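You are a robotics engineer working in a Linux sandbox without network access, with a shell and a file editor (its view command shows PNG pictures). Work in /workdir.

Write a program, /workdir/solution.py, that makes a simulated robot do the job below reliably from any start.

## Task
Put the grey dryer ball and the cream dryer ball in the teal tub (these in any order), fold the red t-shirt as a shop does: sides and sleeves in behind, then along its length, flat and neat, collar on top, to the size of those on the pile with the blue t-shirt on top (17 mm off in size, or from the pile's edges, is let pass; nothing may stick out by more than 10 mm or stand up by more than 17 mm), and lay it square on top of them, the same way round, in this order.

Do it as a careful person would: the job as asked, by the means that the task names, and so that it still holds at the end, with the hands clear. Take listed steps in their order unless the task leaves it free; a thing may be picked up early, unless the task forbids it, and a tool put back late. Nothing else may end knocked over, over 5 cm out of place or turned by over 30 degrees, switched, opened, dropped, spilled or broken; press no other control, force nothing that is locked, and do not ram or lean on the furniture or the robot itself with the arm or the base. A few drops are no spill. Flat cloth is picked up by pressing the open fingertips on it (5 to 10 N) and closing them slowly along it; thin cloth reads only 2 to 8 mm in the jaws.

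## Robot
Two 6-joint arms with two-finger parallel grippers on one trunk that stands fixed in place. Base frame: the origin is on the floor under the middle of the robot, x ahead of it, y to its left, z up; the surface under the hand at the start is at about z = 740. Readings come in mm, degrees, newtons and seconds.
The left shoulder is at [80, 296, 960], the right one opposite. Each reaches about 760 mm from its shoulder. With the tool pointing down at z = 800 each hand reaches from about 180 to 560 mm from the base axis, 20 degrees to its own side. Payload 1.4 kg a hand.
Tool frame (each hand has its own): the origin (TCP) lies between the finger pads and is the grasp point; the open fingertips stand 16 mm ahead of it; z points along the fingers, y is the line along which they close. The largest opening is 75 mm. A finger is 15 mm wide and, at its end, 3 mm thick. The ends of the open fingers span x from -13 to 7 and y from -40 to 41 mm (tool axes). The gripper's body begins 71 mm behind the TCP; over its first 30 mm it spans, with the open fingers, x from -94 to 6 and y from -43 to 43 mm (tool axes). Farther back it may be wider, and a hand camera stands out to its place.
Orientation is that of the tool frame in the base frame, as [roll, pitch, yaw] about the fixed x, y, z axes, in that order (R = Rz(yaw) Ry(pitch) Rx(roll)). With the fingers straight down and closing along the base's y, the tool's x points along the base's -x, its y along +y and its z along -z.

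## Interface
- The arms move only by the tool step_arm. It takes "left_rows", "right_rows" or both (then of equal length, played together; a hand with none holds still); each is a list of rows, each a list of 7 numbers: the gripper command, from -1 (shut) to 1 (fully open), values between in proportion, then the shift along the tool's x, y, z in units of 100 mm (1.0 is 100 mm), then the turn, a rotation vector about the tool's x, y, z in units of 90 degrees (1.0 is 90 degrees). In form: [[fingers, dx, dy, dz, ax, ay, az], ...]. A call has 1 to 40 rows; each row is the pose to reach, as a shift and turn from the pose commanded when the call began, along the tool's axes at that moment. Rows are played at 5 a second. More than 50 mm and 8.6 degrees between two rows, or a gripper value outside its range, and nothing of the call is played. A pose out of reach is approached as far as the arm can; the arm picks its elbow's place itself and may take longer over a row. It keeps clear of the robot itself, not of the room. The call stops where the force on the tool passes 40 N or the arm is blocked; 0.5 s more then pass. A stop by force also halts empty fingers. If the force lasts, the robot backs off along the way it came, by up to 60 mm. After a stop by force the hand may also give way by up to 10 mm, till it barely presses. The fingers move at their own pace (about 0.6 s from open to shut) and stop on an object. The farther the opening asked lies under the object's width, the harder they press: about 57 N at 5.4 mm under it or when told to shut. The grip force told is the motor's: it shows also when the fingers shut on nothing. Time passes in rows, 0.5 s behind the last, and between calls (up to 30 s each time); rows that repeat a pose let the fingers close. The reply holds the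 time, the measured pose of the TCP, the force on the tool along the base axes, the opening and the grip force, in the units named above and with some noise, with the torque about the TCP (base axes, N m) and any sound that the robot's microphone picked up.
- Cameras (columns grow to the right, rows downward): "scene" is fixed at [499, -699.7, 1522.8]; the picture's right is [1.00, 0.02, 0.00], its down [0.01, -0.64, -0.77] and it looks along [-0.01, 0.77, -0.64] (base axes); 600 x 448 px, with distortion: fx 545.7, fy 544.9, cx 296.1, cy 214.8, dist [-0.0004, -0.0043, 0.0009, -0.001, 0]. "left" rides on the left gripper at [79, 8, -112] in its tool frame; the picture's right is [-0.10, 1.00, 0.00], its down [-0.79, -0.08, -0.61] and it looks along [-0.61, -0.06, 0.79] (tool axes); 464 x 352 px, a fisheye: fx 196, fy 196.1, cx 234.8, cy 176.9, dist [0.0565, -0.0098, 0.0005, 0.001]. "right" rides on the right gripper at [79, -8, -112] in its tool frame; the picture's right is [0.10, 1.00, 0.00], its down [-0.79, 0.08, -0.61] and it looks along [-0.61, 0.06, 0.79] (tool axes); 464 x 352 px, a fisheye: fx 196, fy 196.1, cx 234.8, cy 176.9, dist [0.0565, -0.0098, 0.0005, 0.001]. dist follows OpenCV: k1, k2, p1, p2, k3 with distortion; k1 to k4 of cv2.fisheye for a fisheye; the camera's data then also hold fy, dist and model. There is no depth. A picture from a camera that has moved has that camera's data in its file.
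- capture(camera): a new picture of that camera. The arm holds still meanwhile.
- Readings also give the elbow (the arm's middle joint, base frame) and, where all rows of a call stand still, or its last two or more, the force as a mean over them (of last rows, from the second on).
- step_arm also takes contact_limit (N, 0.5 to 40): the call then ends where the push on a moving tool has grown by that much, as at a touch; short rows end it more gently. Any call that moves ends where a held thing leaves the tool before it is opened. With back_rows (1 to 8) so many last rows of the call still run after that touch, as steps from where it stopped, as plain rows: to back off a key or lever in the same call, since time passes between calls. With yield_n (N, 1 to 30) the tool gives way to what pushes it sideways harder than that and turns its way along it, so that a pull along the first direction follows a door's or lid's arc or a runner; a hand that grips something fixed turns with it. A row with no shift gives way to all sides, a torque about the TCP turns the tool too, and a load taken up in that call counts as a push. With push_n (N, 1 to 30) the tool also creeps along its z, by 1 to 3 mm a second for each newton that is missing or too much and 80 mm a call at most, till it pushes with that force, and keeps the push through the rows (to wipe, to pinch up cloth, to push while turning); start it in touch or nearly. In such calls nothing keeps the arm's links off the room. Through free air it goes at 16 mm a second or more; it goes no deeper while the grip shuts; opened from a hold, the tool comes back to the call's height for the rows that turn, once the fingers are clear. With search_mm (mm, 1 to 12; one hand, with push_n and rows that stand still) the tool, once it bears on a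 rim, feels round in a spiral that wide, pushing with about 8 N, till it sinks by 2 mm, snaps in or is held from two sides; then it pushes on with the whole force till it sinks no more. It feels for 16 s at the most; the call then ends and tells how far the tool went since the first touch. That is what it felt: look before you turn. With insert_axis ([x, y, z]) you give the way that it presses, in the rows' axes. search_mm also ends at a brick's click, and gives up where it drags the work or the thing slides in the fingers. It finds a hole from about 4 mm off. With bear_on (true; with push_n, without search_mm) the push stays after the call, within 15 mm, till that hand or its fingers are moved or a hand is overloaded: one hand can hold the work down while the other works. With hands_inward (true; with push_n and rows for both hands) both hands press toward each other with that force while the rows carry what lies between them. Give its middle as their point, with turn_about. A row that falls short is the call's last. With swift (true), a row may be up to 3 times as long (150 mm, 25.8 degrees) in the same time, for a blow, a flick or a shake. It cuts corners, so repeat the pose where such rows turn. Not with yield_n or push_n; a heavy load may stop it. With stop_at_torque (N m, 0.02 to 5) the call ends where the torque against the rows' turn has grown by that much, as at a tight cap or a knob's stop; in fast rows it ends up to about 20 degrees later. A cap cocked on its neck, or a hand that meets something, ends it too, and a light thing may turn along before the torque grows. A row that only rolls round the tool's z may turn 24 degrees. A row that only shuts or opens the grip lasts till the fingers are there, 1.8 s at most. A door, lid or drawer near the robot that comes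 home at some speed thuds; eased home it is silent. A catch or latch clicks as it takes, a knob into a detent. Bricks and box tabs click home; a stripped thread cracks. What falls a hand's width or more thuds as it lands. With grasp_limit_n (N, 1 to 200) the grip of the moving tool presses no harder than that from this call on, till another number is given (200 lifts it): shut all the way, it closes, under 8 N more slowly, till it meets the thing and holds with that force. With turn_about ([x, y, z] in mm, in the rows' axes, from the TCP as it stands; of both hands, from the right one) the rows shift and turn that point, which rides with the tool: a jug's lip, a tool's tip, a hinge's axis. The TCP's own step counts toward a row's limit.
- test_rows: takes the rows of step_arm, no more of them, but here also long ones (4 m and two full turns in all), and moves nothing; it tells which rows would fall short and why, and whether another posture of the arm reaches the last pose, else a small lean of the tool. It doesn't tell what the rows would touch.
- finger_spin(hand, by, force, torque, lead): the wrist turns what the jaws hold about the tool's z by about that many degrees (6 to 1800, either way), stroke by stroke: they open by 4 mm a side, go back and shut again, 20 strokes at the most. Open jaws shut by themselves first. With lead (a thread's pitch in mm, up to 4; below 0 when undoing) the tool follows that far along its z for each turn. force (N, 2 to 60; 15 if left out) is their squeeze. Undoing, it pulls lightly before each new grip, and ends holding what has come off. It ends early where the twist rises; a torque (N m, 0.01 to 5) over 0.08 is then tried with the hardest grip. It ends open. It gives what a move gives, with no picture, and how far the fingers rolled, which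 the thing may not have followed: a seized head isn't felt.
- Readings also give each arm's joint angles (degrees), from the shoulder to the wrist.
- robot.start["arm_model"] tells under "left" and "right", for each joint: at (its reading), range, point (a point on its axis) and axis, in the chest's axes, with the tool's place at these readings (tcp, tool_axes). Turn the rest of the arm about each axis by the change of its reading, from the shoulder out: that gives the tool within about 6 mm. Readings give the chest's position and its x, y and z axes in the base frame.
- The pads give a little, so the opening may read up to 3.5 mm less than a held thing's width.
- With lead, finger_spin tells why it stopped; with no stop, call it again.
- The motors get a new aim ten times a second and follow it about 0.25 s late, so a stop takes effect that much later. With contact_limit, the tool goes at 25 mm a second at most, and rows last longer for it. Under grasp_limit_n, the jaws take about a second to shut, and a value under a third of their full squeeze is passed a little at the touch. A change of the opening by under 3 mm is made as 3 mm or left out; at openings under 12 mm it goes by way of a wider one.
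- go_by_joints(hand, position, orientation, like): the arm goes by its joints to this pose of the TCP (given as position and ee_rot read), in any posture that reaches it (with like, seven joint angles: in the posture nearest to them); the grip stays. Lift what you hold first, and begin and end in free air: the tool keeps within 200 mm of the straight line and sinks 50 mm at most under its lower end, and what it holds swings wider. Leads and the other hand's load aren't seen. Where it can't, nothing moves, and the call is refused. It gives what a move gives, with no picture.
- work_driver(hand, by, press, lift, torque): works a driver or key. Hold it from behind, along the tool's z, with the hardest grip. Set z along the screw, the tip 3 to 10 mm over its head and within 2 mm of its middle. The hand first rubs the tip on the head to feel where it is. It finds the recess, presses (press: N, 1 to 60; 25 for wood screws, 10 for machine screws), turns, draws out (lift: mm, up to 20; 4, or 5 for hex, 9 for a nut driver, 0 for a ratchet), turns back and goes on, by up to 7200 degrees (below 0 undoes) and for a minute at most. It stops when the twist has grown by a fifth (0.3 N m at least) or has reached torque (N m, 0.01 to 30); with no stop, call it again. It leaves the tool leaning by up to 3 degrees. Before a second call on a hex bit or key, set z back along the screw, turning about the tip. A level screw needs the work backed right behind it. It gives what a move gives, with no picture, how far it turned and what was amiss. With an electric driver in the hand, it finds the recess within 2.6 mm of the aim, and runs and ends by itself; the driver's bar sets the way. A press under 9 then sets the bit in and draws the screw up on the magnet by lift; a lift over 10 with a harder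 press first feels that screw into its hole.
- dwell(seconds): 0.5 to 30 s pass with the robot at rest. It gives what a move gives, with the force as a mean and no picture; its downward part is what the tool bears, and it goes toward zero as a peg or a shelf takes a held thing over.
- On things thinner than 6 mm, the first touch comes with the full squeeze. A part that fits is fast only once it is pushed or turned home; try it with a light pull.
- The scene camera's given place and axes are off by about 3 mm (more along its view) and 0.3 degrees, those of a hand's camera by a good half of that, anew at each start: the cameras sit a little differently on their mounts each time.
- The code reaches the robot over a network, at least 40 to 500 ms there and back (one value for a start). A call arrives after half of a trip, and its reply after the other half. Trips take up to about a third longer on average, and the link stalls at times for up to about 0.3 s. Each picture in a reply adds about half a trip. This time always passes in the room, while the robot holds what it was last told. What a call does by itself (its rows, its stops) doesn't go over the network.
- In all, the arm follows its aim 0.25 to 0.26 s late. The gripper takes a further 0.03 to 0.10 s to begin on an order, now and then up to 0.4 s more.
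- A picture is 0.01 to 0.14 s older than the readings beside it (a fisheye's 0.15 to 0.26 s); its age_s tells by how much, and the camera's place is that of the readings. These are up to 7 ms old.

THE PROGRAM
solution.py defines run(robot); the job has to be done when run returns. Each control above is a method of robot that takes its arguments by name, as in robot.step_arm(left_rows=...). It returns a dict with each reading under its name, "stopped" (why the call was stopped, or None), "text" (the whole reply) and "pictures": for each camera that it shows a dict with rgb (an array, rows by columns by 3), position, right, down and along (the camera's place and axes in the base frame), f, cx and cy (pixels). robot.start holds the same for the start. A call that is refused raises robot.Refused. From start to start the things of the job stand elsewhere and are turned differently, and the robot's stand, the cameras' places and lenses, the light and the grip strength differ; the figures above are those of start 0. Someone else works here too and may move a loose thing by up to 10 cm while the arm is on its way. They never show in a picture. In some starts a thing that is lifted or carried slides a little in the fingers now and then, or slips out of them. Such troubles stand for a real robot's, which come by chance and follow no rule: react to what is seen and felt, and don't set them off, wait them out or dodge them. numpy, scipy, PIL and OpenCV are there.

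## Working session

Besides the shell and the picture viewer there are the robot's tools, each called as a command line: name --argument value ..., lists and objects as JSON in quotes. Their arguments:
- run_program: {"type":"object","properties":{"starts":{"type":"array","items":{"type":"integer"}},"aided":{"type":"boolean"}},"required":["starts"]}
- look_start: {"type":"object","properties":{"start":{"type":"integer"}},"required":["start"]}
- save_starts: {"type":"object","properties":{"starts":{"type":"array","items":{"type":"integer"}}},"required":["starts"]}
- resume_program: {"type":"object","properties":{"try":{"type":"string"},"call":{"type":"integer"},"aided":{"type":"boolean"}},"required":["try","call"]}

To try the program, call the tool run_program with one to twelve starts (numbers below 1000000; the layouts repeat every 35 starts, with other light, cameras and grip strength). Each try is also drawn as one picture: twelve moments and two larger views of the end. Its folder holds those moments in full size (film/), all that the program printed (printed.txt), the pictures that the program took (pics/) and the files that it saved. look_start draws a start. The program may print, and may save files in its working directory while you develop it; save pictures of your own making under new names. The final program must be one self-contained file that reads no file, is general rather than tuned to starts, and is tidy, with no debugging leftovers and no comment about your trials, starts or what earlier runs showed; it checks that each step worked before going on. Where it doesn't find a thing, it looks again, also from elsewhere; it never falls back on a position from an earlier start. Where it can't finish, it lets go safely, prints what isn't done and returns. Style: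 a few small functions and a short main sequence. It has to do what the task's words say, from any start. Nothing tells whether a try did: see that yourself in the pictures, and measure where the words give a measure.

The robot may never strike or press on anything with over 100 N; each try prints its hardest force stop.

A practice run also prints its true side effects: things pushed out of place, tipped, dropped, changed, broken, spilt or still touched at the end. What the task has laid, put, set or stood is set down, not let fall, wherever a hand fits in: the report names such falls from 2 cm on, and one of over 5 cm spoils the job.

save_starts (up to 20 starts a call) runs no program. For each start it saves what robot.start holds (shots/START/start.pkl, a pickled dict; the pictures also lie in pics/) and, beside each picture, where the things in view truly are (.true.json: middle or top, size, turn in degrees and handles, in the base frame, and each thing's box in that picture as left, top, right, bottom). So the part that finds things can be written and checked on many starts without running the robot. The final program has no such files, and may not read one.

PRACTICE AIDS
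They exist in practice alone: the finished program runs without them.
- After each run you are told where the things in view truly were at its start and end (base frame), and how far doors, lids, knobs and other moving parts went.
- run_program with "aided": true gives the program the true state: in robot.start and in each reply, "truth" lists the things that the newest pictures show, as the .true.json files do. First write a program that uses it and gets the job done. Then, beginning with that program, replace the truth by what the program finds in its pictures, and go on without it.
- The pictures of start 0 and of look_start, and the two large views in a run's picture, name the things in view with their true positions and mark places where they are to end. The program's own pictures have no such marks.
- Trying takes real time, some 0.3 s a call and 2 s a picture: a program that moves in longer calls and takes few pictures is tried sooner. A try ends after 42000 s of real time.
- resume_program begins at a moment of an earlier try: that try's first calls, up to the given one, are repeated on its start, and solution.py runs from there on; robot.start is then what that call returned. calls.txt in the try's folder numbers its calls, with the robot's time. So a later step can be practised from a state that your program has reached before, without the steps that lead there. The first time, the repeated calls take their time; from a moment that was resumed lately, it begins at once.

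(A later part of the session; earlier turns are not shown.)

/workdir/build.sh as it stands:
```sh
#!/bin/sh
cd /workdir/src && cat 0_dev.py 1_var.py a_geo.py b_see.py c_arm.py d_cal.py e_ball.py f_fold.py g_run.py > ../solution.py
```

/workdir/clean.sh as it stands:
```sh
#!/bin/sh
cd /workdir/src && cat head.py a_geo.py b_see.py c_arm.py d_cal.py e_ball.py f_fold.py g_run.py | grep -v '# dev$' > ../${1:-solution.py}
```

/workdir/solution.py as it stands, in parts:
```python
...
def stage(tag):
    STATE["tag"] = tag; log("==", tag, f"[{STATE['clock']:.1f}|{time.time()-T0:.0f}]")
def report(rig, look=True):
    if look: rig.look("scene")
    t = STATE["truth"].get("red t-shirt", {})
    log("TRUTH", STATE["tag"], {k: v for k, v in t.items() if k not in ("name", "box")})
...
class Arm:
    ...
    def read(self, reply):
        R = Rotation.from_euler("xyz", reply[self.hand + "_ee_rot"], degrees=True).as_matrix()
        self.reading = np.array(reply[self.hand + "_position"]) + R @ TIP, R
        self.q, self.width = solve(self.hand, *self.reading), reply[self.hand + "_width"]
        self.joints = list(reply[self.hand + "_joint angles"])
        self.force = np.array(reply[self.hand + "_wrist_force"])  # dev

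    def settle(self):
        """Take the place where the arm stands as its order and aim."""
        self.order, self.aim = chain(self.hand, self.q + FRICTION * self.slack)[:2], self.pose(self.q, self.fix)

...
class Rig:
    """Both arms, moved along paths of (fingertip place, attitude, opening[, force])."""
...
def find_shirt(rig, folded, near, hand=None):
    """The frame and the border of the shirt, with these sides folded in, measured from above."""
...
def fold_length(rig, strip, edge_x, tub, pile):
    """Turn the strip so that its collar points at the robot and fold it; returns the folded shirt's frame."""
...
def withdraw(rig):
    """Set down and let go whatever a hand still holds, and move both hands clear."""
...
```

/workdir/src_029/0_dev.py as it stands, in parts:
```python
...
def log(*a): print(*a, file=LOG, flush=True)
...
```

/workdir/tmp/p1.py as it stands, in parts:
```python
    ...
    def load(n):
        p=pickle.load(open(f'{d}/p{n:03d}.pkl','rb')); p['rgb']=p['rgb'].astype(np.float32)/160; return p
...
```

```bash
cd /workdir; ./build.sh; (for k in $(seq 0 2 34); do echo $k; done | xargs timeout 500 env OMP_NUM_THREADS=1 SEED=5 python dev/fake2.py > tmp/dry.txt 2>&1); grep -v slant tmp/dry.txt | cut -c1-330 | head -60
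```

```text
0 time 386
    {('balls', 'l', 'tip teal'): -28, ('side 1', 'fore', 'fore'): 131, ('side 2', 'fore', 'fore'): 126, ('side 2', 'cam', 'hand'): 124, ('side 2', 'cam', 'finger'): 134, ('draw', 'r', 'tip fold'): 21, ('square', 'r', 'tip fold'): 7}
    turn  OUT OF RANGE right [568.9 -63.6 815. ] [ 26.4  70.5  28.5  60.8 -16.3  28.1]
2 time 414
    {('balls', 'l', 'tip teal'): -20, ('side 1', 'finger', 'cam'): 132, ('side 1', 'fore', 'fore'): 127, ('side 2', 'fore', 'fore'): 125, ('side 2', 'hand', 'cam'): 118, ('side 2', 'finger', 'cam'): 128, ('length', 'bodies'): 43, ('draw', 'r', 'tip fold'): 21, ('square', 'r', 'tip fold'): 6}
4 time 392
    {('balls', 'l', 'tip teal'): -21, ('side 1', 'fore', 'fore'): 118, ('side 1', 'hand', 'cam'): 131, ('side 2', 'fore', 'fore'): 126, ('side 2', 'cam', 'hand'): 114, ('length', 'bodies'): 45, ('draw', 'r', 'tip fold'): 16, ('square', 'r', 'tip fold'): 0}
6 time 395
    {('balls', 'l', 'tip teal'): -25, ('side 1', 'fore', 'fore'): 131, ('side 1', 'hand', 'cam'): 110, ('side 1', 'finger', 'cam'): 131, ('side 2', 'fore', 'fore'): 133, ('side 2', 'cam', 'hand'): 130, ('length', 'bodies'): 48, ('draw', 'r', 'tip fold'): 20, ('square', 'r', 'tip fold'): 6}
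8 time 389
    {('balls', 'l', 'tip teal'): -26, ('side 1', 'cam', 'finger'): 121, ('side 1', 'fore', 'fore'): 126, ('side 2', 'fore', 'fore'): 127, ('side 2', 'cam', 'hand'): 111, ('side 2', 'cam', 'finger'): 120, ('centre', 'cam', 'finger'): 131, ('length', 'bodies'): 53, ('square', 'r', 'tip fold'): 13}
10 time 412
    {('balls', 'l', 'tip teal'): -23, ('side 1', 'finger', 'cam'): 129, ('side 2', 'hand', 'cam'): 133, ('draw', 'r', 'tip fold'): 12, ('square', 'r', 'tip fold'): -1}
12 time 393
    {('balls', 'l', 'tip teal'): -23, ('side 1', 'fore', 'fore'): 121, ('side 2', 'fore', 'fore'): 120, ('side 2', 'cam', 'hand'): 128, ('turn', 'r', 'camfloor'): -7, ('length', 'bodies'): 50, ('draw', 'r', 'tip fold'): 16, ('square', 'r', 'tip fold'): 0}
14 time 396
    {('balls', 'l', 'tip teal'): -25, ('side 2', 'hand', 'cam'): 129, ('turn', 'l', 'camfloor'): 0, ('length', 'bodies'): 55, ('draw', 'r', 'tip fold'): 23, ('square', 'r', 'tip fold'): 8}
16 time 409
    {('balls', 'l', 'tip teal'): -19, ('side 1', 'cam', 'hand'): 134, ('draw', 'r', 'tip fold'): 20, ('square', 'r', 'tip fold'): 5}
18 time 394
    {('balls', 'l', 'tip teal'): -30, ('side 1', 'fore', 'fore'): 127, ('side 1', 'hand', 'cam'): 133, ('side 2', 'fore', 'fore'): 121, ('length', 'bodies'): 50, ('draw', 'r', 'tip fold'): 19, ('square', 'r', 'tip fold'): 5}
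20 time 414
    {('balls', 'l', 'tip teal'): -30, ('draw', 'r', 'tip fold'): 20, ('square', 'r', 'tip fold'): 6, ('square', 'r', 'plate'): 4}
22 time 397
    {('balls', 'l', 'tip teal'): -21, ('side 1', 'fore', 'fore'): 131, ('side 1', 'cam', 'hand'): 123, ('side 1', 'cam', 'finger'): 133, ('side 2', 'fore', 'fore'): 130, ('length', 'bodies'): 52, ('draw', 'r', 'tip fold'): 20, ('square', 'r', 'tip fold'): 5}
24 time 410
    {('balls', 'l', 'tip teal'): -25, ('square', 'r', 'tip fold'): 14}
26 time 415
    {('balls', 'l', 'tip teal'): -27, ('side 1', 'fore', 'fore'): 134, ('side 1', 'cam', 'hand'): 126, ('side 2', 'fore', 'fore'): 132, ('side 2', 'hand', 'cam'): 134, ('length', 'bodies'): 53, ('draw', 'r', 'tip fold'): 20, ('square', 'r', 'tip fold'): 5}
28 time 412
    {('balls', 'l', 'tip teal'): -31, ('side 1', 'finger', 'cam'): 133, ('side 1', 'fore', 'fore'): 121, ('side 1', 'cam', 'hand'): 131, ('side 2', 'fore', 'fore'): 128, ('side 2', 'hand', 'cam'): 112, ('side 2', 'finger', 'cam'): 134, ('length', 'bodies'): 48, ('draw', 'r', 'tip fold'): 22, ('square', 'r', 'tip fold'): 7}
30 time 400
    {('balls', 'l', 'tip teal'): -24, ('side 1', 'cam', 'hand'): 134, ('side 2', 'hand', 'cam'): 124, ('length', 'finger', 'finger'): 131, ('length', 'bodies'): 58, ('draw', 'r', 'tip fold'): 19, ('square', 'r', 'tip fold'): 4}
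32 time 386
    {('balls', 'l', 'tip teal'): -26, ('side 1', 'hand', 'cam'): 133, ('side 2', 'cam', 'hand'): 131, ('draw', 'r', 'tip fold'): 18, ('square', 'r', 'tip fold'): 3}
34 time 391
    {('balls', 'l', 'tip teal'): -20, ('side 1', 'fore', 'fore'): 132, ('side 2', 'fore', 'fore'): 131, ('side 2', 'cam', 'hand'): 132, ('length', 'r', 'camfloor'): -2, ('draw', 'r', 'tip fold'): 17, ('square', 'r', 'tip fold'): 2}
```

```bash
cd /workdir; for seed in 5 6 7; do WHERE=camfloor OMP_NUM_THREADS=1 SEED=$seed python dev/fake2.py 12 14 0 34 19 29 2>&1 | grep -E "^       |time"; done | cut -c1-200
```

```text
12 time 393
       ('turn', 'r', 'camfloor') -7 (289.8, {'left': [363.0, -35.0, 735.0], 'right': [618.0, 36.0, 716.0]})
14 time 396
       ('turn', 'l', 'camfloor') 0 (299.9, {'left': [610.0, -87.0, 741.0], 'right': [348.0, 8.0, 747.0]})
0 time 386
34 time 391
       ('length', 'r', 'camfloor') -2 (315.2, {'left': [243.0, 116.0, 735.0], 'right': [243.0, -58.0, 734.0]})
19 time 389
29 time 391
12 time 391
14 time 395
0 time 389
34 time 394
19 time 389
29 time 392
12 time 390
14 time 395
0 time 391
34 time 391
19 time 388
29 time 390
```

```bash
cd /workdir; ./clean.sh; python -m pyflakes solution.py 2>/dev/null; python -c "import ast;ast.parse(open('solution.py').read())"; grep -n "log(\|report(\|STATE\|stage(\|# dev\|open(" solution.py; awk 'length>135' solution.py | wc -l; wc -l solution.py; cp -r src src_031; cp solution.py old/clean_031.py
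```

```text
309:        ratio = np.log((a + 0.06) / (b + 0.06))
2
1283 solution.py
```

run_program --starts '[617,619,620,621,622,623,624,625,626,627,628,629]'

```text
start 617: the program ran to its end; ended at 419 s after 180 calls; force stops 0; side effects: none; picture: runs/031_start617/film.png
truly, at the start (base frame, mm): grey dryer ball middle [432.0, 159.0, 764.0], turned -87.0 degrees; teal tub top [470.0, 280.0, 744.0], turned -90.0 degrees; cream dryer ball middle [599.0, -388.0, 764.0], turned -55.0 degrees; red t-shirt middle [456.0, -70.0, 742.0], its own corners (two of the hem, then the upper outer ends) [[224.0, -237.0, 742.0], [225.0, 96.0, 742.0], [571.0, 182.0, 743.0], [571.0, -323.0, 743.0]], the middle of its top edge [659.0, -70.0, 742.0], 100% lying open; folded blue t-shirt middle [328.0, -426.0, 771.0], turned -89.0 degrees; folded yellow t-shirt middle [327.0, -423.0, 750.0], turned -92.0 degrees; teal tub middle [470.0, 280.0, 762.0], turned -90.0 degrees
truly, at the end (base frame, mm): grey dryer ball middle [517.0, 280.0, 768.0], turned -66.0 degrees; teal tub top [468.0, 280.0, 744.0], turned -90.0 degrees; cream dryer ball middle [417.0, 280.0, 770.0], turned 34.0 degrees; red t-shirt middle [320.0, -425.0, 793.0], its own corners (two of the hem, then the upper outer ends) [[385.0, -408.0, 789.0], [387.0, -441.0, 791.0], [371.0, -366.0, 797.0], [339.0, -418.0, 786.0]], the middle of its top edge [443.0, -431.0, 782.0], 28% lying open; folded blue t-shirt middle [328.0, -426.0, 771.0], turned -89.0 degrees; folded yellow t-shirt middle [327.0, -423.0, 750.0], turned -92.0 degrees; teal tub middle [468.0, 280.0, 762.0], turned -90.0 degrees

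start 619: the program ran to its end; ended at 442 s after 186 calls; force stops 0; side effects: none; picture: runs/031_start619/film.png
truly, at the start (base frame, mm): grey dryer ball middle [341.0, 223.0, 764.0], turned -117.0 degrees; teal tub top [420.0, 330.0, 744.0], turned -90.0 degrees; cream dryer ball middle [491.0, -365.0, 764.0], turned 79.0 degrees; red t-shirt middle [406.0, -20.0, 742.0], its own corners (two of the hem, then the upper outer ends) [[174.0, -187.0, 742.0], [175.0, 146.0, 742.0], [521.0, 232.0, 743.0], [521.0, -273.0, 743.0]], the middle of its top edge [609.0, -20.0, 742.0], 100% lying open; teal tub middle [420.0, 330.0, 762.0], turned -90.0 degrees; folded blue t-shirt middle [297.0, -371.0, 771.0], turned -91.0 degrees; folded yellow t-shirt middle [295.0, -370.0, 750.0], turned -94.0 degrees
truly, at the end (base frame, mm): grey dryer ball middle [371.0, 329.0, 768.0], turned -54.0 degrees; teal tub top [420.0, 330.0, 744.0], turned -90.0 degrees; cream dryer ball middle [465.0, 330.0, 768.0], turned 163.0 degrees; red t-shirt middle [291.0, -367.0, 794.0], its own corners (two of the hem, then the upper outer ends) [[350.0, -347.0, 790.0], [355.0, -385.0, 792.0], [349.0, -313.0, 797.0], [309.0, -361.0, 787.0]], the middle of its top edge [416.0, -380.0, 778.0], 29% lying open; folded blue t-shirt middle [297.0, -371.0, 771.0], turned -91.0 degrees; folded yellow t-shirt middle [295.0, -370.0, 750.0], turned -94.0 degrees; teal tub middle [420.0, 330.0, 762.0], turned -90.0 degrees

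start 620: the program ran to its end; ended at 407 s after 180 calls; force stops 0; side effects: none; picture: runs/031_start620/film.png
truly, at the start (base frame, mm): grey dryer ball middle [349.0, 272.0, 764.0], turned -58.0 degrees; teal tub top [470.0, 380.0, 744.0], turned -90.0 degrees; cream dryer ball middle [537.0, -288.0, 764.0], turned -110.0 degrees; red t-shirt middle [456.0, 30.0, 742.0], its own corners (two of the hem, then the upper outer ends) [[224.0, -137.0, 742.0], [225.0, 196.0, 742.0], [571.0, 282.0, 743.0], [571.0, -223.0, 743.0]], the middle of its top edge [659.0, 30.0, 742.0], 100% lying open; folded blue t-shirt middle [338.0, -333.0, 771.0], turned -89.0 degrees; folded yellow t-shirt middle [336.0, -330.0, 750.0], turned -91.0 degrees; teal tub middle [470.0, 380.0, 762.0], turned -90.0 degrees
truly, at the end (base frame, mm): grey dryer ball middle [517.0, 381.0, 768.0], turned -54.0 degrees; teal tub top [470.0, 380.0, 744.0], turned -90.0 degrees; cream dryer ball middle [423.0, 380.0, 768.0], turned -33.0 degrees; red t-shirt middle [335.0, -334.0, 793.0], its own corners (two of the hem, then the upper outer ends) [[413.0, -317.0, 795.0], [413.0, -350.0, 791.0], [366.0, -300.0, 792.0], [386.0, -377.0, 795.0]], the middle of its top edge [452.0, -332.0, 782.0], 28% lying open; folded blue t-shirt middle [338.0, -333.0, 771.0], turned -89.0 degrees; folded yellow t-shirt middle [336.0, -330.0, 750.0], turned -91.0 degrees; teal tub middle [470.0, 380.0, 762.0], turned -90.0 degrees

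start 621: the program ran to its end; ended at 480 s after 193 calls; force stops 0; side effects: none; picture: runs/031_start621/film.png
truly, at the start (base frame, mm): grey dryer ball middle [372.0, 187.0, 764.0], turned -74.0 degrees; teal tub top [470.0, 330.0, 744.0], turned -90.0 degrees; cream dryer ball middle [403.0, -240.0, 764.0], turned -57.0 degrees; red t-shirt middle [456.0, -20.0, 742.0], its own corners (two of the hem, then the upper outer ends) [[224.0, -187.0, 742.0], [225.0, 146.0, 742.0], [571.0, 232.0, 743.0], [571.0, -273.0, 743.0]], the middle of its top edge [659.0, -20.0, 742.0], 100% lying open; teal tub middle [470.0, 330.0, 762.0], turned -90.0 degrees; folded blue t-shirt middle [336.0, -424.0, 771.0], turned -90.0 degrees; folded yellow t-shirt middle [334.0, -422.0, 750.0], turned -93.0 degrees
truly, at the end (base frame, mm): grey dryer ball middle [518.0, 330.0, 768.0], turned -57.0 degrees; teal tub top [470.0, 330.0, 744.0], turned -90.0 degrees; cream dryer ball middle [422.0, 331.0, 768.0], turned 12.0 degrees; red t-shirt middle [335.0, -426.0, 793.0], its own corners (two of the hem, then the upper outer ends) [[410.0, -415.0, 790.0], [408.0, -448.0, 791.0], [389.0, -372.0, 796.0], [373.0, -468.0, 791.0]], the middle of its top edge [455.0, -433.0, 780.0], 28% lying open; folded blue t-shirt middle [336.0, -424.0, 771.0], turned -90.0 degrees; folded yellow t-shirt middle [334.0, -422.0, 750.0], turned -93.0 degrees; teal tub middle [470.0, 330.0, 762.0], turned -90.0 degrees

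start 622: the program ran to its end; ended at 459 s after 180 calls; force stops 0; side effects: none; picture: runs/031_start622/film.png
truly, at the start (base frame, mm): grey dryer ball middle [372.0, 171.0, 764.0], turned -69.0 degrees; teal tub top [470.0, 280.0, 744.0], turned -90.0 degrees; cream dryer ball middle [623.0, -522.0, 764.0], turned 90.0 degrees; red t-shirt middle [456.0, -70.0, 742.0], its own corners (two of the hem, then the upper outer ends) [[224.0, -237.0, 742.0], [225.0, 96.0, 742.0], [571.0, 182.0, 743.0], [571.0, -323.0, 743.0]], the middle of its top edge [659.0, -70.0, 742.0], 100% lying open; folded blue t-shirt middle [333.0, -407.0, 771.0], turned -90.0 degrees; folded yellow t-shirt middle [331.0, -404.0, 750.0], turned -92.0 degrees; teal tub middle [470.0, 280.0, 762.0], turned -90.0 degrees
truly, at the end (base frame, mm): grey dryer ball middle [421.0, 280.0, 768.0], turned 2.0 degrees; cream dryer ball middle [519.0, 279.0, 769.0], turned -179.0 degrees; red t-shirt middle [327.0, -406.0, 793.0], its own corners (two of the hem, then the upper outer ends) [[406.0, -396.0, 791.0], [404.0, -437.0, 790.0], [377.0, -363.0, 796.0], [337.0, -411.0, 787.0]], the middle of its top edge [445.0, -414.0, 783.0], 29% lying open; folded blue t-shirt middle [333.0, -407.0, 771.0], turned -90.0 degrees; folded yellow t-shirt middle [331.0, -404.0, 750.0], turned -92.0 degrees; teal tub middle [470.0, 280.0, 762.0], turned -90.0 degrees

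start 623: the program ran to its end; ended at 439 s after 192 calls; force stops 0; side effects: none; picture: runs/031_start623/film.png
truly, at the start (base frame, mm): grey dryer ball middle [293.0, 182.0, 764.0], turned -81.0 degrees; teal tub top [470.0, 330.0, 744.0], turned -90.0 degrees; cream dryer ball middle [580.0, -367.0, 764.0], turned 75.0 degrees; red t-shirt middle [456.0, -20.0, 742.0], its own corners (two of the hem, then the upper outer ends) [[225.0, -187.0, 742.0], [225.0, 146.0, 742.0], [571.0, 232.0, 743.0], [571.0, -272.0, 743.0]], the middle of its top edge [659.0, -20.0, 742.0], 100% lying open; folded blue t-shirt middle [338.0, -383.0, 771.0], turned -89.0 degrees; folded yellow t-shirt middle [336.0, -380.0, 750.0], turned -91.0 degrees; teal tub middle [470.0, 330.0, 762.0], turned -90.0 degrees
truly, at the end (base frame, mm): grey dryer ball middle [517.0, 329.0, 768.0], turned -56.0 degrees; teal tub top [470.0, 330.0, 744.0], turned -90.0 degrees; cream dryer ball middle [421.0, 331.0, 768.0], turned 160.0 degrees; red t-shirt middle [339.0, -383.0, 793.0], its own corners (two of the hem, then the upper outer ends) [[411.0, -365.0, 790.0], [415.0, -402.0, 791.0], [397.0, -337.0, 797.0], [396.0, -422.0, 790.0]], the middle of its top edge [456.0, -396.0, 779.0], 28% lying open; folded blue t-shirt middle [338.0, -383.0, 771.0], turned -89.0 degrees; folded yellow t-shirt middle [336.0, -380.0, 750.0], turned -91.0 degrees; teal tub middle [470.0, 330.0, 762.0], turned -90.0 degrees

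start 624: the program ran to its end; ended at 406 s after 180 calls; force stops 0; side effects: none; picture: runs/031_start624/film.png
truly, at the start (base frame, mm): grey dryer ball middle [380.0, 117.0, 764.0], turned -74.0 degrees; teal tub top [420.0, 230.0, 744.0], turned -90.0 degrees; cream dryer ball middle [545.0, -423.0, 764.0], turned -102.0 degrees; red t-shirt middle [406.0, -120.0, 742.0], its own corners (two of the hem, then the upper outer ends) [[174.0, -287.0, 742.0], [175.0, 46.0, 742.0], [521.0, 132.0, 743.0], [521.0, -373.0, 743.0]], the middle of its top edge [609.0, -120.0, 742.0], 100% lying open; teal tub middle [420.0, 230.0, 762.0], turned -90.0 degrees; folded blue t-shirt middle [287.0, -531.0, 771.0], turned -90.0 degrees; folded yellow t-shirt middle [285.0, -529.0, 750.0], turned -93.0 degrees
truly, at the end (base frame, mm): grey dryer ball middle [470.0, 232.0, 768.0], turned -20.0 degrees; teal tub top [421.0, 230.0, 744.0], turned -90.0 degrees; cream dryer ball middle [370.0, 232.0, 770.0], turned -9.0 degrees; red t-shirt middle [286.0, -532.0, 793.0], its own corners (two of the hem, then the upper outer ends) [[359.0, -519.0, 791.0], [358.0, -552.0, 792.0], [338.0, -487.0, 796.0], [336.0, -570.0, 790.0]], the middle of its top edge [406.0, -547.0, 779.0], 29% lying open; folded blue t-shirt middle [287.0, -531.0, 771.0], turned -90.0 degrees; folded yellow t-shirt middle [285.0, -529.0, 750.0], turned -93.0 degrees; teal tub middle [421.0, 230.0, 762.0], turned -90.0 degrees

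start 625: the program ran to its end; ended at 446 s after 176 calls; force stops 0; side effects: none; picture: runs/031_start625/film.png
truly, at the start (base frame, mm): grey dryer ball middle [345.0, 143.0, 764.0], turned -103.0 degrees; teal tub top [470.0, 280.0, 744.0], turned -90.0 degrees; cream dryer ball middle [627.0, -351.0, 764.0], turned -172.0 degrees; red t-shirt middle [456.0, -70.0, 742.0], its own corners (two of the hem, then the upper outer ends) [[224.0, -237.0, 742.0], [225.0, 96.0, 742.0], [571.0, 182.0, 743.0], [571.0, -323.0, 743.0]], the middle of its top edge [659.0, -70.0, 742.0], 100% lying open; folded blue t-shirt middle [335.0, -468.0, 771.0], turned -88.0 degrees; folded yellow t-shirt middle [334.0, -464.0, 750.0], turned -90.0 degrees; teal tub middle [470.0, 280.0, 762.0], turned -90.0 degrees
truly, at the end (base frame, mm): grey dryer ball middle [519.0, 279.0, 768.0], turned -76.0 degrees; teal tub top [469.0, 280.0, 744.0], turned -90.0 degrees; cream dryer ball middle [419.0, 284.0, 769.0], turned -39.0 degrees; red t-shirt middle [335.0, -468.0, 794.0], its own corners (two of the hem, then the upper outer ends) [[416.0, -463.0, 796.0], [405.0, -478.0, 793.0], [385.0, -418.0, 807.0], [339.0, -471.0, 786.0]], the middle of its top edge [449.0, -477.0, 782.0], 28% lying open; folded blue t-shirt middle [335.0, -468.0, 771.0], turned -88.0 degrees; folded yellow t-shirt middle [334.0, -464.0, 750.0], turned -90.0 degrees; teal tub middle [469.0, 280.0, 762.0], turned -90.0 degrees

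start 626: the program ran to its end; ended at 422 s after 186 calls; force stops 0; side effects: none; picture: runs/031_start626/film.png
truly, at the start (base frame, mm): grey dryer ball middle [426.0, 162.0, 764.0], turned -98.0 degrees; teal tub top [520.0, 280.0, 744.0], turned -90.0 degrees; cream dryer ball middle [616.0, -376.0, 764.0], turned -88.0 degrees; red t-shirt middle [506.0, -70.0, 742.0], its own corners (two of the hem, then the upper outer ends) [[274.0, -237.0, 742.0], [275.0, 96.0, 742.0], [621.0, 182.0, 743.0], [621.0, -323.0, 743.0]], the middle of its top edge [709.0, -70.0, 742.0], 100% lying open; folded blue t-shirt middle [388.0, -433.0, 771.0], turned -89.0 degrees; folded yellow t-shirt middle [386.0, -430.0, 750.0], turned -91.0 degrees; teal tub middle [520.0, 280.0, 762.0], turned -90.0 degrees
truly, at the end (base frame, mm): grey dryer ball middle [475.0, 280.0, 768.0], turned -103.0 degrees; teal tub top [520.0, 280.0, 744.0], turned -90.0 degrees; cream dryer ball middle [548.0, 283.0, 769.0], turned -15.0 degrees; red t-shirt middle [385.0, -433.0, 793.0], its own corners (two of the hem, then the upper outer ends) [[452.0, -414.0, 790.0], [451.0, -444.0, 790.0], [441.0, -385.0, 797.0], [438.0, -473.0, 792.0]], the middle of its top edge [506.0, -438.0, 779.0], 29% lying open; folded blue t-shirt middle [388.0, -433.0, 771.0], turned -89.0 degrees; folded yellow t-shirt middle [386.0, -430.0, 750.0], turned -91.0 degrees; teal tub middle [520.0, 280.0, 762.0], turned -90.0 degrees

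start 627: the program ran to its end; ended at 438 s after 180 calls; force stops 0; side effects: none; picture: runs/031_start627/film.png
truly, at the start (base frame, mm): grey dryer ball middle [438.0, 266.0, 764.0], turned -101.0 degrees; teal tub top [520.0, 380.0, 744.0], turned -90.0 degrees; cream dryer ball middle [585.0, -289.0, 764.0], turned -108.0 degrees; red t-shirt middle [506.0, 30.0, 742.0], its own corners (two of the hem, then the upper outer ends) [[274.0, -137.0, 742.0], [275.0, 196.0, 742.0], [621.0, 282.0, 743.0], [621.0, -223.0, 743.0]], the middle of its top edge [709.0, 30.0, 742.0], 100% lying open; folded blue t-shirt middle [388.0, -341.0, 771.0], turned -90.0 degrees; folded yellow t-shirt middle [386.0, -338.0, 750.0], turned -93.0 degrees; teal tub middle [520.0, 380.0, 762.0], turned -90.0 degrees
truly, at the end (base frame, mm): grey dryer ball middle [477.0, 381.0, 768.0], turned -122.0 degrees; teal tub top [520.0, 380.0, 744.0], turned -90.0 degrees; cream dryer ball middle [562.0, 379.0, 768.0], turned -30.0 degrees; red t-shirt middle [385.0, -338.0, 793.0], its own corners (two of the hem, then the upper outer ends) [[456.0, -310.0, 791.0], [454.0, -347.0, 790.0], [445.0, -292.0, 791.0], [434.0, -392.0, 797.0]], the middle of its top edge [504.0, -341.0, 781.0], 28% lying open; folded blue t-shirt middle [388.0, -341.0, 771.0], turned -90.0 degrees; folded yellow t-shirt middle [386.0, -338.0, 750.0], turned -93.0 degrees; teal tub middle [520.0, 380.0, 762.0], turned -90.0 degrees

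start 628: the program ran to its end; ended at 474 s after 183 calls; force stops 0; side effects: none; picture: runs/031_start628/film.png
truly, at the start (base frame, mm): grey dryer ball middle [452.0, 217.0, 764.0], turned -110.0 degrees; teal tub top [520.0, 330.0, 744.0], turned -90.0 degrees; cream dryer ball middle [576.0, -381.0, 764.0], turned -170.0 degrees; red t-shirt middle [506.0, -20.0, 742.0], its own corners (two of the hem, then the upper outer ends) [[274.0, -187.0, 742.0], [275.0, 146.0, 742.0], [621.0, 232.0, 743.0], [621.0, -273.0, 743.0]], the middle of its top edge [709.0, -20.0, 742.0], 100% lying open; folded blue t-shirt middle [384.0, -412.0, 771.0], turned -92.0 degrees; folded yellow t-shirt middle [382.0, -411.0, 750.0], turned -95.0 degrees; teal tub middle [520.0, 330.0, 762.0], turned -90.0 degrees
truly, at the end (base frame, mm): grey dryer ball middle [472.0, 328.0, 768.0], turned -48.0 degrees; teal tub top [520.0, 330.0, 744.0], turned -90.0 degrees; cream dryer ball middle [566.0, 327.0, 769.0], turned -85.0 degrees; red t-shirt middle [381.0, -414.0, 794.0], its own corners (two of the hem, then the upper outer ends) [[449.0, -398.0, 790.0], [453.0, -428.0, 790.0], [432.0, -361.0, 795.0], [427.0, -451.0, 790.0]], the middle of its top edge [499.0, -435.0, 781.0], 28% lying open; folded blue t-shirt middle [384.0, -412.0, 771.0], turned -92.0 degrees; folded yellow t-shirt middle [382.0, -411.0, 750.0], turned -95.0 degrees; teal tub middle [520.0, 330.0, 762.0], turned -90.0 degrees

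start 629: the program ran to its end; ended at 449 s after 180 calls; force stops 0; side effects: none; picture: runs/031_start629/film.png
truly, at the start (base frame, mm): grey dryer ball middle [381.0, 307.0, 764.0], turned -101.0 degrees; teal tub top [470.0, 430.0, 744.0], turned -90.0 degrees; cream dryer ball middle [596.0, -221.0, 764.0], turned -157.0 degrees; red t-shirt middle [456.0, 80.0, 742.0], its own corners (two of the hem, then the upper outer ends) [[224.0, -87.0, 742.0], [225.0, 246.0, 742.0], [571.0, 332.0, 743.0], [571.0, -173.0, 743.0]], the middle of its top edge [659.0, 80.0, 742.0], 100% lying open; folded blue t-shirt middle [340.0, -261.0, 771.0], turned -90.0 degrees; folded yellow t-shirt middle [338.0, -259.0, 750.0], turned -92.0 degrees; teal tub middle [470.0, 430.0, 762.0], turned -90.0 degrees
truly, at the end (base frame, mm): grey dryer ball middle [507.0, 433.0, 768.0], turned -101.0 degrees; teal tub top [470.0, 430.0, 744.0], turned -90.0 degrees; cream dryer ball middle [426.0, 426.0, 768.0], turned -86.0 degrees; red t-shirt middle [341.0, -257.0, 793.0], its own corners (two of the hem, then the upper outer ends) [[411.0, -228.0, 791.0], [419.0, -268.0, 790.0], [383.0, -219.0, 790.0], [390.0, -301.0, 795.0]], the middle of its top edge [459.0, -255.0, 776.0], 28% lying open; folded blue t-shirt middle [340.0, -261.0, 771.0], turned -90.0 degrees; folded yellow t-shirt middle [338.0, -259.0, 750.0], turned -92.0 degrees; teal tub middle [470.0, 430.0, 762.0], turned -90.0 degrees
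```

save_starts --starts '[617,619,620,621,622,623,624,625,626,627,628,629]'

```text
shots/617: start.pkl, pics/000_scene.true.json, pics/000_right.true.json, pics/000_left.true.json
shots/619: start.pkl, pics/000_scene.true.json, pics/000_right.true.json, pics/000_left.true.json
shots/620: start.pkl, pics/000_scene.true.json, pics/000_right.true.json, pics/000_left.true.json
shots/621: start.pkl, pics/000_scene.true.json, pics/000_right.true.json, pics/000_left.true.json
shots/622: start.pkl, pics/000_scene.true.json, pics/000_right.true.json, pics/000_left.true.json
shots/623: start.pkl, pics/000_scene.true.json, pics/000_right.true.json, pics/000_left.true.json
shots/624: start.pkl, pics/000_scene.true.json, pics/000_right.true.json, pics/000_left.true.json
shots/625: start.pkl, pics/000_scene.true.json, pics/000_right.true.json, pics/000_left.true.json
shots/626: start.pkl, pics/000_scene.true.json, pics/000_right.true.json, pics/000_left.true.json
shots/627: start.pkl, pics/000_scene.true.json, pics/000_right.true.json, pics/000_left.true.json
shots/628: start.pkl, pics/000_scene.true.json, pics/000_right.true.json, pics/000_left.true.json
shots/629: start.pkl, pics/000_scene.true.json, pics/000_right.true.json, pics/000_left.true.json
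```

```bash
cd /workdir; cat runs/031_start*/printed.txt; OMP_NUM_THREADS=1 python tmp/judge.py 031 617,619,620,621,622,623,624,625,626,627,628,629
```

```text
617 cal 81 pile seen-true [ 4. -4.  1.] | box [233. 185.] vs [229 189] | edges beyond pile: fold 9 collar -2 right -0 left -4 | turn -1.0 | out of own oblong: fold 2 sides 5 5
619 cal 70 pile seen-true [ 4. -3.  1.] | box [236. 187.] vs [229 189] | edges beyond pile: fold 7 collar 1 right -4 left 2 | turn 0.4 | out of own oblong: fold 2 sides 6 5
620 cal 83 pile seen-true [ 1. -3.  1.] | box [229. 193.] vs [229 189] | edges beyond pile: fold -0 collar 1 right 5 left -0 | turn -0.4 | out of own oblong: fold 2 sides 4 4
621 cal 45 pile seen-true [ 2. -2.  1.] | box [225. 191.] vs [229 189] | edges beyond pile: fold -2 collar 0 right 7 left -4 | turn -2.8 | out of own oblong: fold 3 sides 6 4
622 cal 63 pile seen-true [ 2. -5.  2.] | box [229. 206.] vs [229 189] | edges beyond pile: fold 4 collar 1 right 11 left 6 | turn -2.6 | out of own oblong: fold 2 sides 7 7
623 cal 69 pile seen-true [ 0. -4.  1.] | box [228. 194.] vs [229 189] | edges beyond pile: fold 6 collar -1 right 7 left -1 | turn -3.3 | out of own oblong: fold 3 sides 5 7
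624 cal 72 pile seen-true [ 3. -4.  1.] | box [228. 198.] vs [229 189] | edges beyond pile: fold 1 collar 2 right 11 left -2 | turn -3.2 | out of own oblong: fold 4 sides 6 6
625 cal 58 pile seen-true [ 7. -6.  1.] | box [222. 198.] vs [229 189] | edges beyond pile: fold -0 collar -1 right 10 left -0 | turn -3.1 | out of own oblong: fold 4 sides 6 7
626 cal 45 pile seen-true [-0. -1.  1.] | box [228. 199.] vs [229 189] | edges beyond pile: fold 3 collar -2 right 9 left 1 | turn -1.8 | out of own oblong: fold 3 sides 6 7
627 cal 54 pile seen-true [ 0. -6.  1.] | box [230. 194.] vs [229 189] | edges beyond pile: fold 2 collar -1 right 2 left 3 | turn 0.4 | out of own oblong: fold 2 sides 10 5
628 cal 50 pile seen-true [ 1. -6.  2.] | box [230. 193.] vs [229 189] | edges beyond pile: fold 3 collar 2 right 9 left -5 | turn -1.4 | out of own oblong: fold 2 sides 6 5
629 cal 56 pile seen-true [ 4. -5.  2.] | box [229. 192.] vs [229 189] | edges beyond pile: fold -0 collar 1 right -1 left 4 | turn 1.0 | out of own oblong: fold 4 sides 5 4
/workdir/v/a.png (1131, 1308, 3)
/workdir/v/b.png (410, 1032, 3)
```

View /workdir/v/a.png

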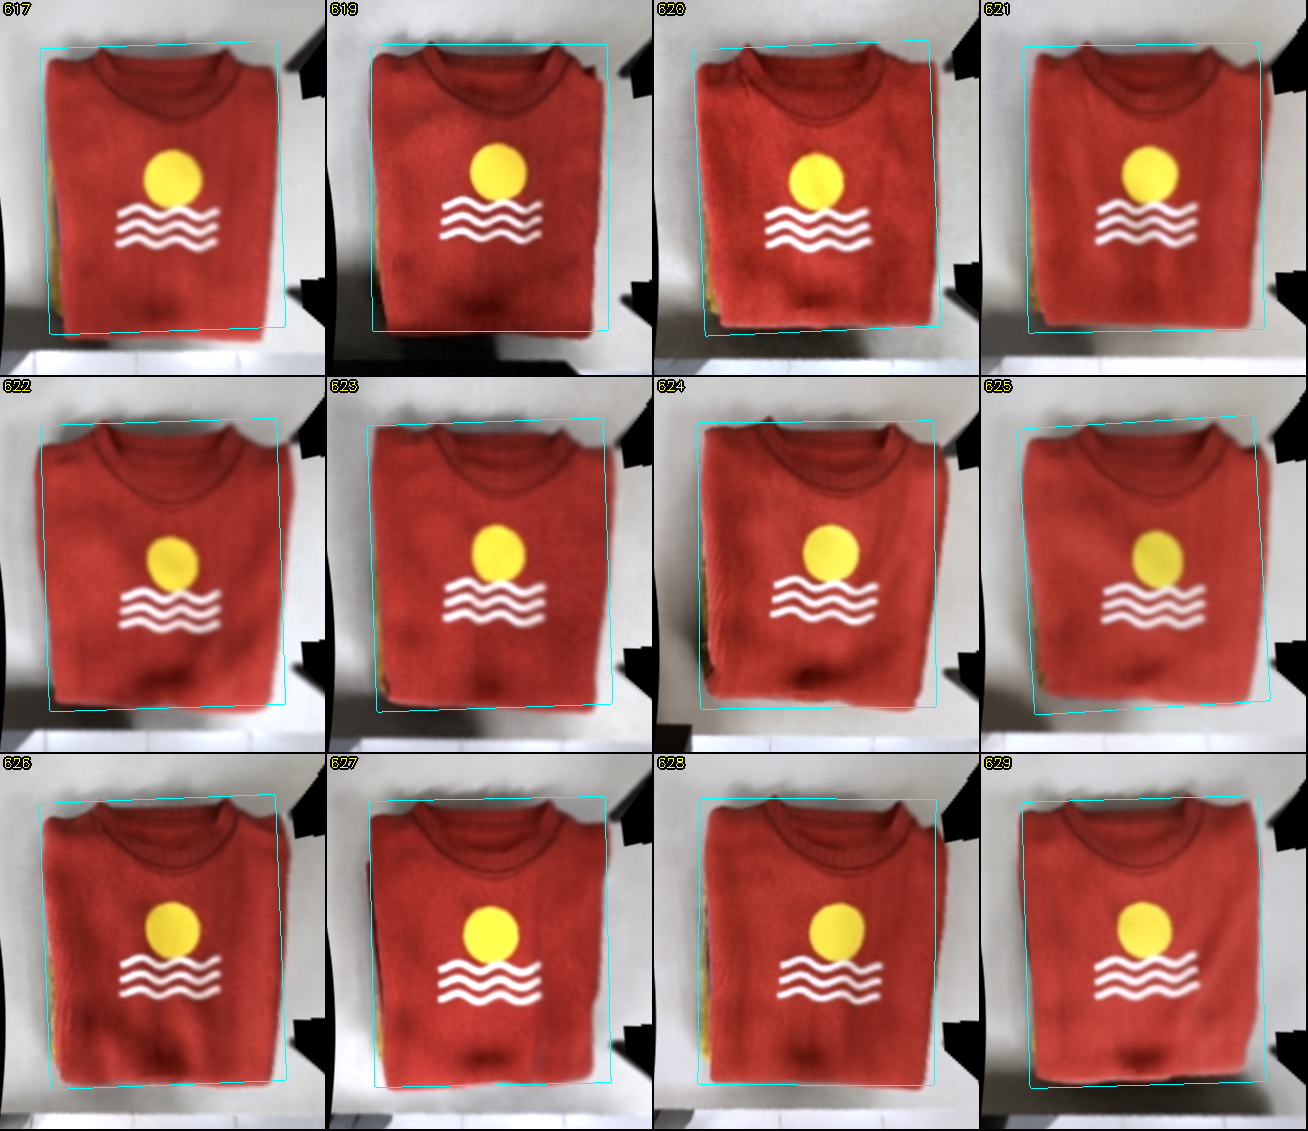

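```bash
cd /workdir; cat > tmp/e1.py <<'E'
"""True corners of the red shirt at the end, in the true pile's frame (aided runs)."""
import sys,re,glob,ast,pickle,numpy as np
np.set_printoptions(precision=1,suppress=True,linewidth=200)
vec=lambda s: np.array([float(v) for v in s.split()])
R=[]
for d in sorted(sum((glob.glob(f'/workdir/runs/{r}_start*') for r in sys.argv[1:]),[])):
    try: L=open(d+'/log.txt').read()
    except: continue
    if 'SLIP' in L or '== square' not in L: continue
    t=ast.literal_eval(re.findall(r'TRUTH \w+ (\{.*\})',L)[-1])
    if not t: continue
    T=pickle.load(open(sorted(glob.glob(d+'/p[0-9]*.pkl'))[-1],'rb'))['truth']; b=T['folded blue t-shirt']
    a=np.radians(b['yaw']+90); M=np.array([[np.cos(a),-np.sin(a)],[np.sin(a),np.cos(a)]])
    c=(np.array(t['corners'])[:,:2]-b['centre'][:2])@M; n=(np.array(t['neck'][:2])-b['centre'][:2])@M
    f=c[np.argsort(c[:,0])[:2]]; k=c[np.argsort(c[:,0])[2:]]; f=f[np.argsort(f[:,1])]; k=k[np.argsort(k[:,1])]
    seen=vec(re.findall(r'PILE \[([^\]]*)\]',L)[-1])
    first=L[L.find('== side 1'):L.find('== side 2')]; fs=1 if re.findall(r'pic \d+ (\w+) find_shirt',first[first.find('pinch'):])[0]=='left' else -1
    R.append([fs,*f.ravel(),*k.ravel(),*n,t['top_z'],seen[2]-b['yaw']-90,vec(re.findall(r'OFF \[([^\]]*)\]',L)[-1])[2]])
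    print(d[-12:],np.round(R[-1]).astype(int))
R=np.array(R); print('fs | foldR u w | foldL u w | collarR u w | collarL u w | neck u w | top | seen yaw err | off yaw')
for fs in (1,-1): print(fs,(R[:,0]==fs).sum(),R[R[:,0]==fs].mean(0)[1:],'\n     sd',R[R[:,0]==fs].std(0)[1:])
print(b)
E
python tmp/e1.py 026 027 030
```

```text
026_start425 [  -1 -107  -78 -117   85  108  -92   90   90  109    0  817    1    0]
026_start427 [  -1 -112  -83 -109   83  107  -86  115   88  121    1  814    1   -1]
026_start430 [   1 -108  -81 -101   78  110  -90  112   87  119   -6  816    1   -1]
026_start432 [  -1 -120  -77 -106   87   98 -105  113   85  119   -3  817    1   -2]
026_start434 [   1 -104  -81 -103   85  110 -101  119   89  119   -9  811    1   -2]
026_start435 [   1 -105  -71 -105   90  113  -94  112  102  119   -2  813    2   -3]
026_start437 [   1 -108  -78 -101   92  109 -100  112   98  121   -6  814    1   -1]
026_start441 [   1 -110  -75 -111   82  103 -101  103   90  116  -12  814    1   -2]
027_start455 [  -1 -114  -79 -107   80   97 -107  117   85  119  -13  816    1   -3]
027_start458 [  -1 -104  -72 -109   88  111  -99  109   97  120   -5  812    1   -1]
027_start460 [  -1 -111  -72 -108   90   99  -99   95  100  107   -9  815    1   -2]
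027_start465 [   1 -100  -86 -106   85  112  -91  109   94  118   -4  812    2    0]
027_start473 [  -1 -115  -74 -101   83  104  -98  115   80  122   -5  817    1   -3]
027_start477 [   1 -111  -69  -89   95  100 -104  114   84  119  -11  816    1   -4]
027_start484 [   1 -109  -78  -95   90  101 -107  104   96  117  -18  816    1   -4]
027_start488 [   1 -104  -76 -107   88  111  -95  107   94  120    0  813    1    0]
030_start561 [  -1 -105  -78 -112   80  106  -92  104   90  112    1  819    1   -1]
030_start568 [  -1  -98  -76 -109   77  122  -84  107   99  118   12  815    1    2]
030_start570 [   1 -109  -77 -111   76  103  -96  102   93  115  -11  814    2    0]
030_start574 [   1 -108  -78 -113   76  110  -83  106   97  117    4  812    1   -2]
030_start575 [   1 -111  -77 -103   79  102  -98  109   88  116   -9  814    1   -3]
030_start579 [  -1 -106  -78 -119   77  113  -80  100   98  116    9  814    1    2]
030_start581 [   1 -109  -71 -104   79  109  -94  119   87  119   -9  813    1   -3]
030_start582 [   1 -113  -81 -102   84  113  -89  107   99  120   -5  814    1   -1]
030_start586 [   1  -99  -82 -104   80  104  -88  113   90  116  -13  812    1   -1]
030_start589 [   1  -98  -80 -108   73  118  -81  109  101  120    6  812    1    2]
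030_start590 [   1 -106  -81 -101   77  102  -97  110   88  115  -13  815    1   -3]
030_start593 [   1 -104  -83 -109   75  111  -81  109   90  118   -5  812    1    0]
fs | foldR u w | foldL u w | collarR u w | collarL u w | neck u w | top | seen yaw err | off yaw
1 18 [-106.5  -78.1 -104.    82.5  107.9  -93.9  109.7   92.6  117.9   -6.9  813.5    1.1   -1.6] 
     sd [4.2 4.3 5.5 6.3 5.1 7.3 4.7 5.1 1.9 5.9 1.5 0.4 1.4]
-1 10 [-109.3  -76.8 -109.6   82.9  106.5  -94.3  106.5   91.4  116.4   -1.2  815.6    1.2   -0.9] 
     sd [6.  3.2 4.9 4.2 7.2 8.6 8.8 6.7 5.  7.2 1.9 0.2 1.5]
{'name': 'folded blue t-shirt', 'centre': [384.0, -412.0, 771.0], 'size': [189.0, 229.0, 21.0], 'yaw': -92.0, 'tilt': 0, 'foot_top_z': [761.0, 782.0]}
```

```bash
cd /workdir; grep -n " 309.8 s\| 310.6 s\| 303.9 s" runs/030_start582/calls.txt; ./build.sh; python - <<'E' >> solution.py
import re
L=open('/workdir/runs/030_start582/log.txt').read()
print("FIX =", re.search(r"FIX (\{.*\})",L).group(1))
print('''
def run(robot):
    rig = Rig(robot)
    for h, a in rig.arm.items():
        a.fix = np.array(FIX[h]); a.settle(); a.astray = True
    rig.crossed = "meet the other arm" in robot.start["text"]
    log("crossed", rig.crossed)
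    globals()["turn_round"] = lambda rig, frame, goal, tub, pile: find_shirt(rig, [1, -1], goal, "left")
    pile, tub = np.array([330., -430, 2]), np.array([470., 280, 0])
    stage("turn")
    try:
        packet = fold_length(rig, None, 225, tub, pile)
    except Trouble as t:
        log("TROUBLE", t)
    withdraw(rig)
    report(rig)
''')
E
tail -22 solution.py | cut -c1-160
```

```text
128:128 303.9 s step_arm
129:129 309.8 s step_arm
130:130 310.6 s step_arm
        print(f"Stopped because {trouble}. Not done: {'; '.join(to_do)}.")
        log("TROUBLE", trouble)  # dev
    withdraw(rig)
    report(rig)  # dev
FIX = {'left': [0.19, 0.27, 1.169, -0.151, -1.281, 0.036, 7.937, 2.957, 5.675, 1.398, 1.218, -0.891, -0.507, -0.527, -0.104], 'right': [-0.699, 0.21, 0.261, 6.4

def run(robot):
    rig = Rig(robot)
    for h, a in rig.arm.items():
        a.fix = np.array(FIX[h]); a.settle(); a.astray = True
    rig.crossed = "meet the other arm" in robot.start["text"]
    log("crossed", rig.crossed)
    globals()["turn_round"] = lambda rig, frame, goal, tub, pile: find_shirt(rig, [1, -1], goal, "left")
    pile, tub = np.array([330., -430, 2]), np.array([470., 280, 0])
    stage("turn")
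    try:
        packet = fold_length(rig, None, 225, tub, pile)
    except Trouble as t:
        log("TROUBLE", t)
    withdraw(rig)
    report(rig)
```

```bash
cd /workdir && ls && ls runs | tail -30 && cat clean.sh build.sh && tail -60 solution.py
```

```text
__pycache__
build.sh
calan.py
calan2.py
calfit.pkl
clean.sh
dev
fr.py
kin.py
log.txt
old
outline.py
pics
res.sh
runs
shots
solution.py
src
src_010
src_011
src_012
src_013
src_014
src_015
src_016
src_017
src_019
src_020
src_021
src_022
src_026
src_027
src_028
src_029
src_031
start0
tmp
tools.py
v
028_start543
028_start544
028_start545
028_start546
028_start547
028_start548
030_start561
030_start568
030_start570
030_start574
030_start575
030_start579
030_start581
030_start582
030_start586
030_start589
030_start590
030_start593
031_start617
031_start619
031_start620
031_start621
031_start622
031_start623
031_start624
031_start625
031_start626
031_start627
031_start628
031_start629
#!/bin/sh
cd /workdir/src && cat head.py a_geo.py b_see.py c_arm.py d_cal.py e_ball.py f_fold.py g_run.py | grep -v '# dev$' > ../${1:-solution.py}
#!/bin/sh
cd /workdir/src && cat 0_dev.py 1_var.py a_geo.py b_see.py c_arm.py d_cal.py e_ball.py f_fold.py g_run.py > ../solution.py
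    if (abs(offset(packet, goal)) > [17, 17, 8]).any() or abs(size - PILE).max() > 17:
        raise Trouble("the folded shirt does not match the pile's edges")


# ---------------------------------------------------------------- the job

def withdraw(rig):
    """Set down and let go whatever a hand still holds, and move both hands clear."""
    for hand, arm in rig.arm.items():
        if arm.opening < 10:
            rig.go(hand, point(arm.aim[0], TABLE + 8), step=10, contact_limit=8)
            p, R, _ = rig.at(hand)
            rig.play({hand: [(p, R, 60)] * 3 + [(p + 40 * UP, R, 60)]}, grasp_limit_n=200)
    for hand in 2 * list(SIDE):     # one hand may be in the other's way at first
        with suppress(Trouble):
            rig.park(hand)


def run(robot):
    rig = Rig(robot)
    to_do = ["the dryer balls in the tub", "the shirt's sides folded in",
             "the shirt folded along its length", "the shirt square on the pile"]
    try:
        shirt = calibrate(rig)
        pile = find_pile(rig)
        choose(shirt, pile, rig)  # dev
        tub = stow_balls(rig, shirt, pile)
        to_do.pop(0)
        stage("flat")  # dev
        strip = fold_sides(rig, shirt)
        to_do.pop(0)
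        stage("centre")  # dev
        packet = fold_length(rig, strip, shirt[0], tub, pile)
        to_do.pop(0)
        stage("behind")  # dev
        lay_on_pile(rig, packet, pile)
        stage("end")  # dev
    except (Trouble, robot.Refused) as trouble:
        print(f"Stopped because {trouble}. Not done: {'; '.join(to_do)}.")
        log("TROUBLE", trouble)  # dev
    withdraw(rig)
    report(rig)  # dev
FIX = {'left': [0.19, 0.27, 1.169, -0.151, -1.281, 0.036, 7.937, 2.957, 5.675, 1.398, 1.218, -0.891, -0.507, -0.527, -0.104], 'right': [-0.699, 0.21, 0.261, 6.437, 1.428, -0.26, 27.136, -2.129, -4.861, -1.397, 0.418, 0.616, 0.018, -0.49, -0.033]}

def run(robot):
    rig = Rig(robot)
    for h, a in rig.arm.items():
        a.fix = np.array(FIX[h]); a.settle(); a.astray = True
    rig.crossed = "meet the other arm" in robot.start["text"]
    log("crossed", rig.crossed)
    globals()["turn_round"] = lambda rig, frame, goal, tub, pile: find_shirt(rig, [1, -1], goal, "left")
    pile, tub = np.array([330., -430, 2]), np.array([470., 280, 0])
    stage("turn")
    try:
        packet = fold_length(rig, None, 225, tub, pile)
    except Trouble as t:
        log("TROUBLE", t)
    withdraw(rig)
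    report(rig)
```

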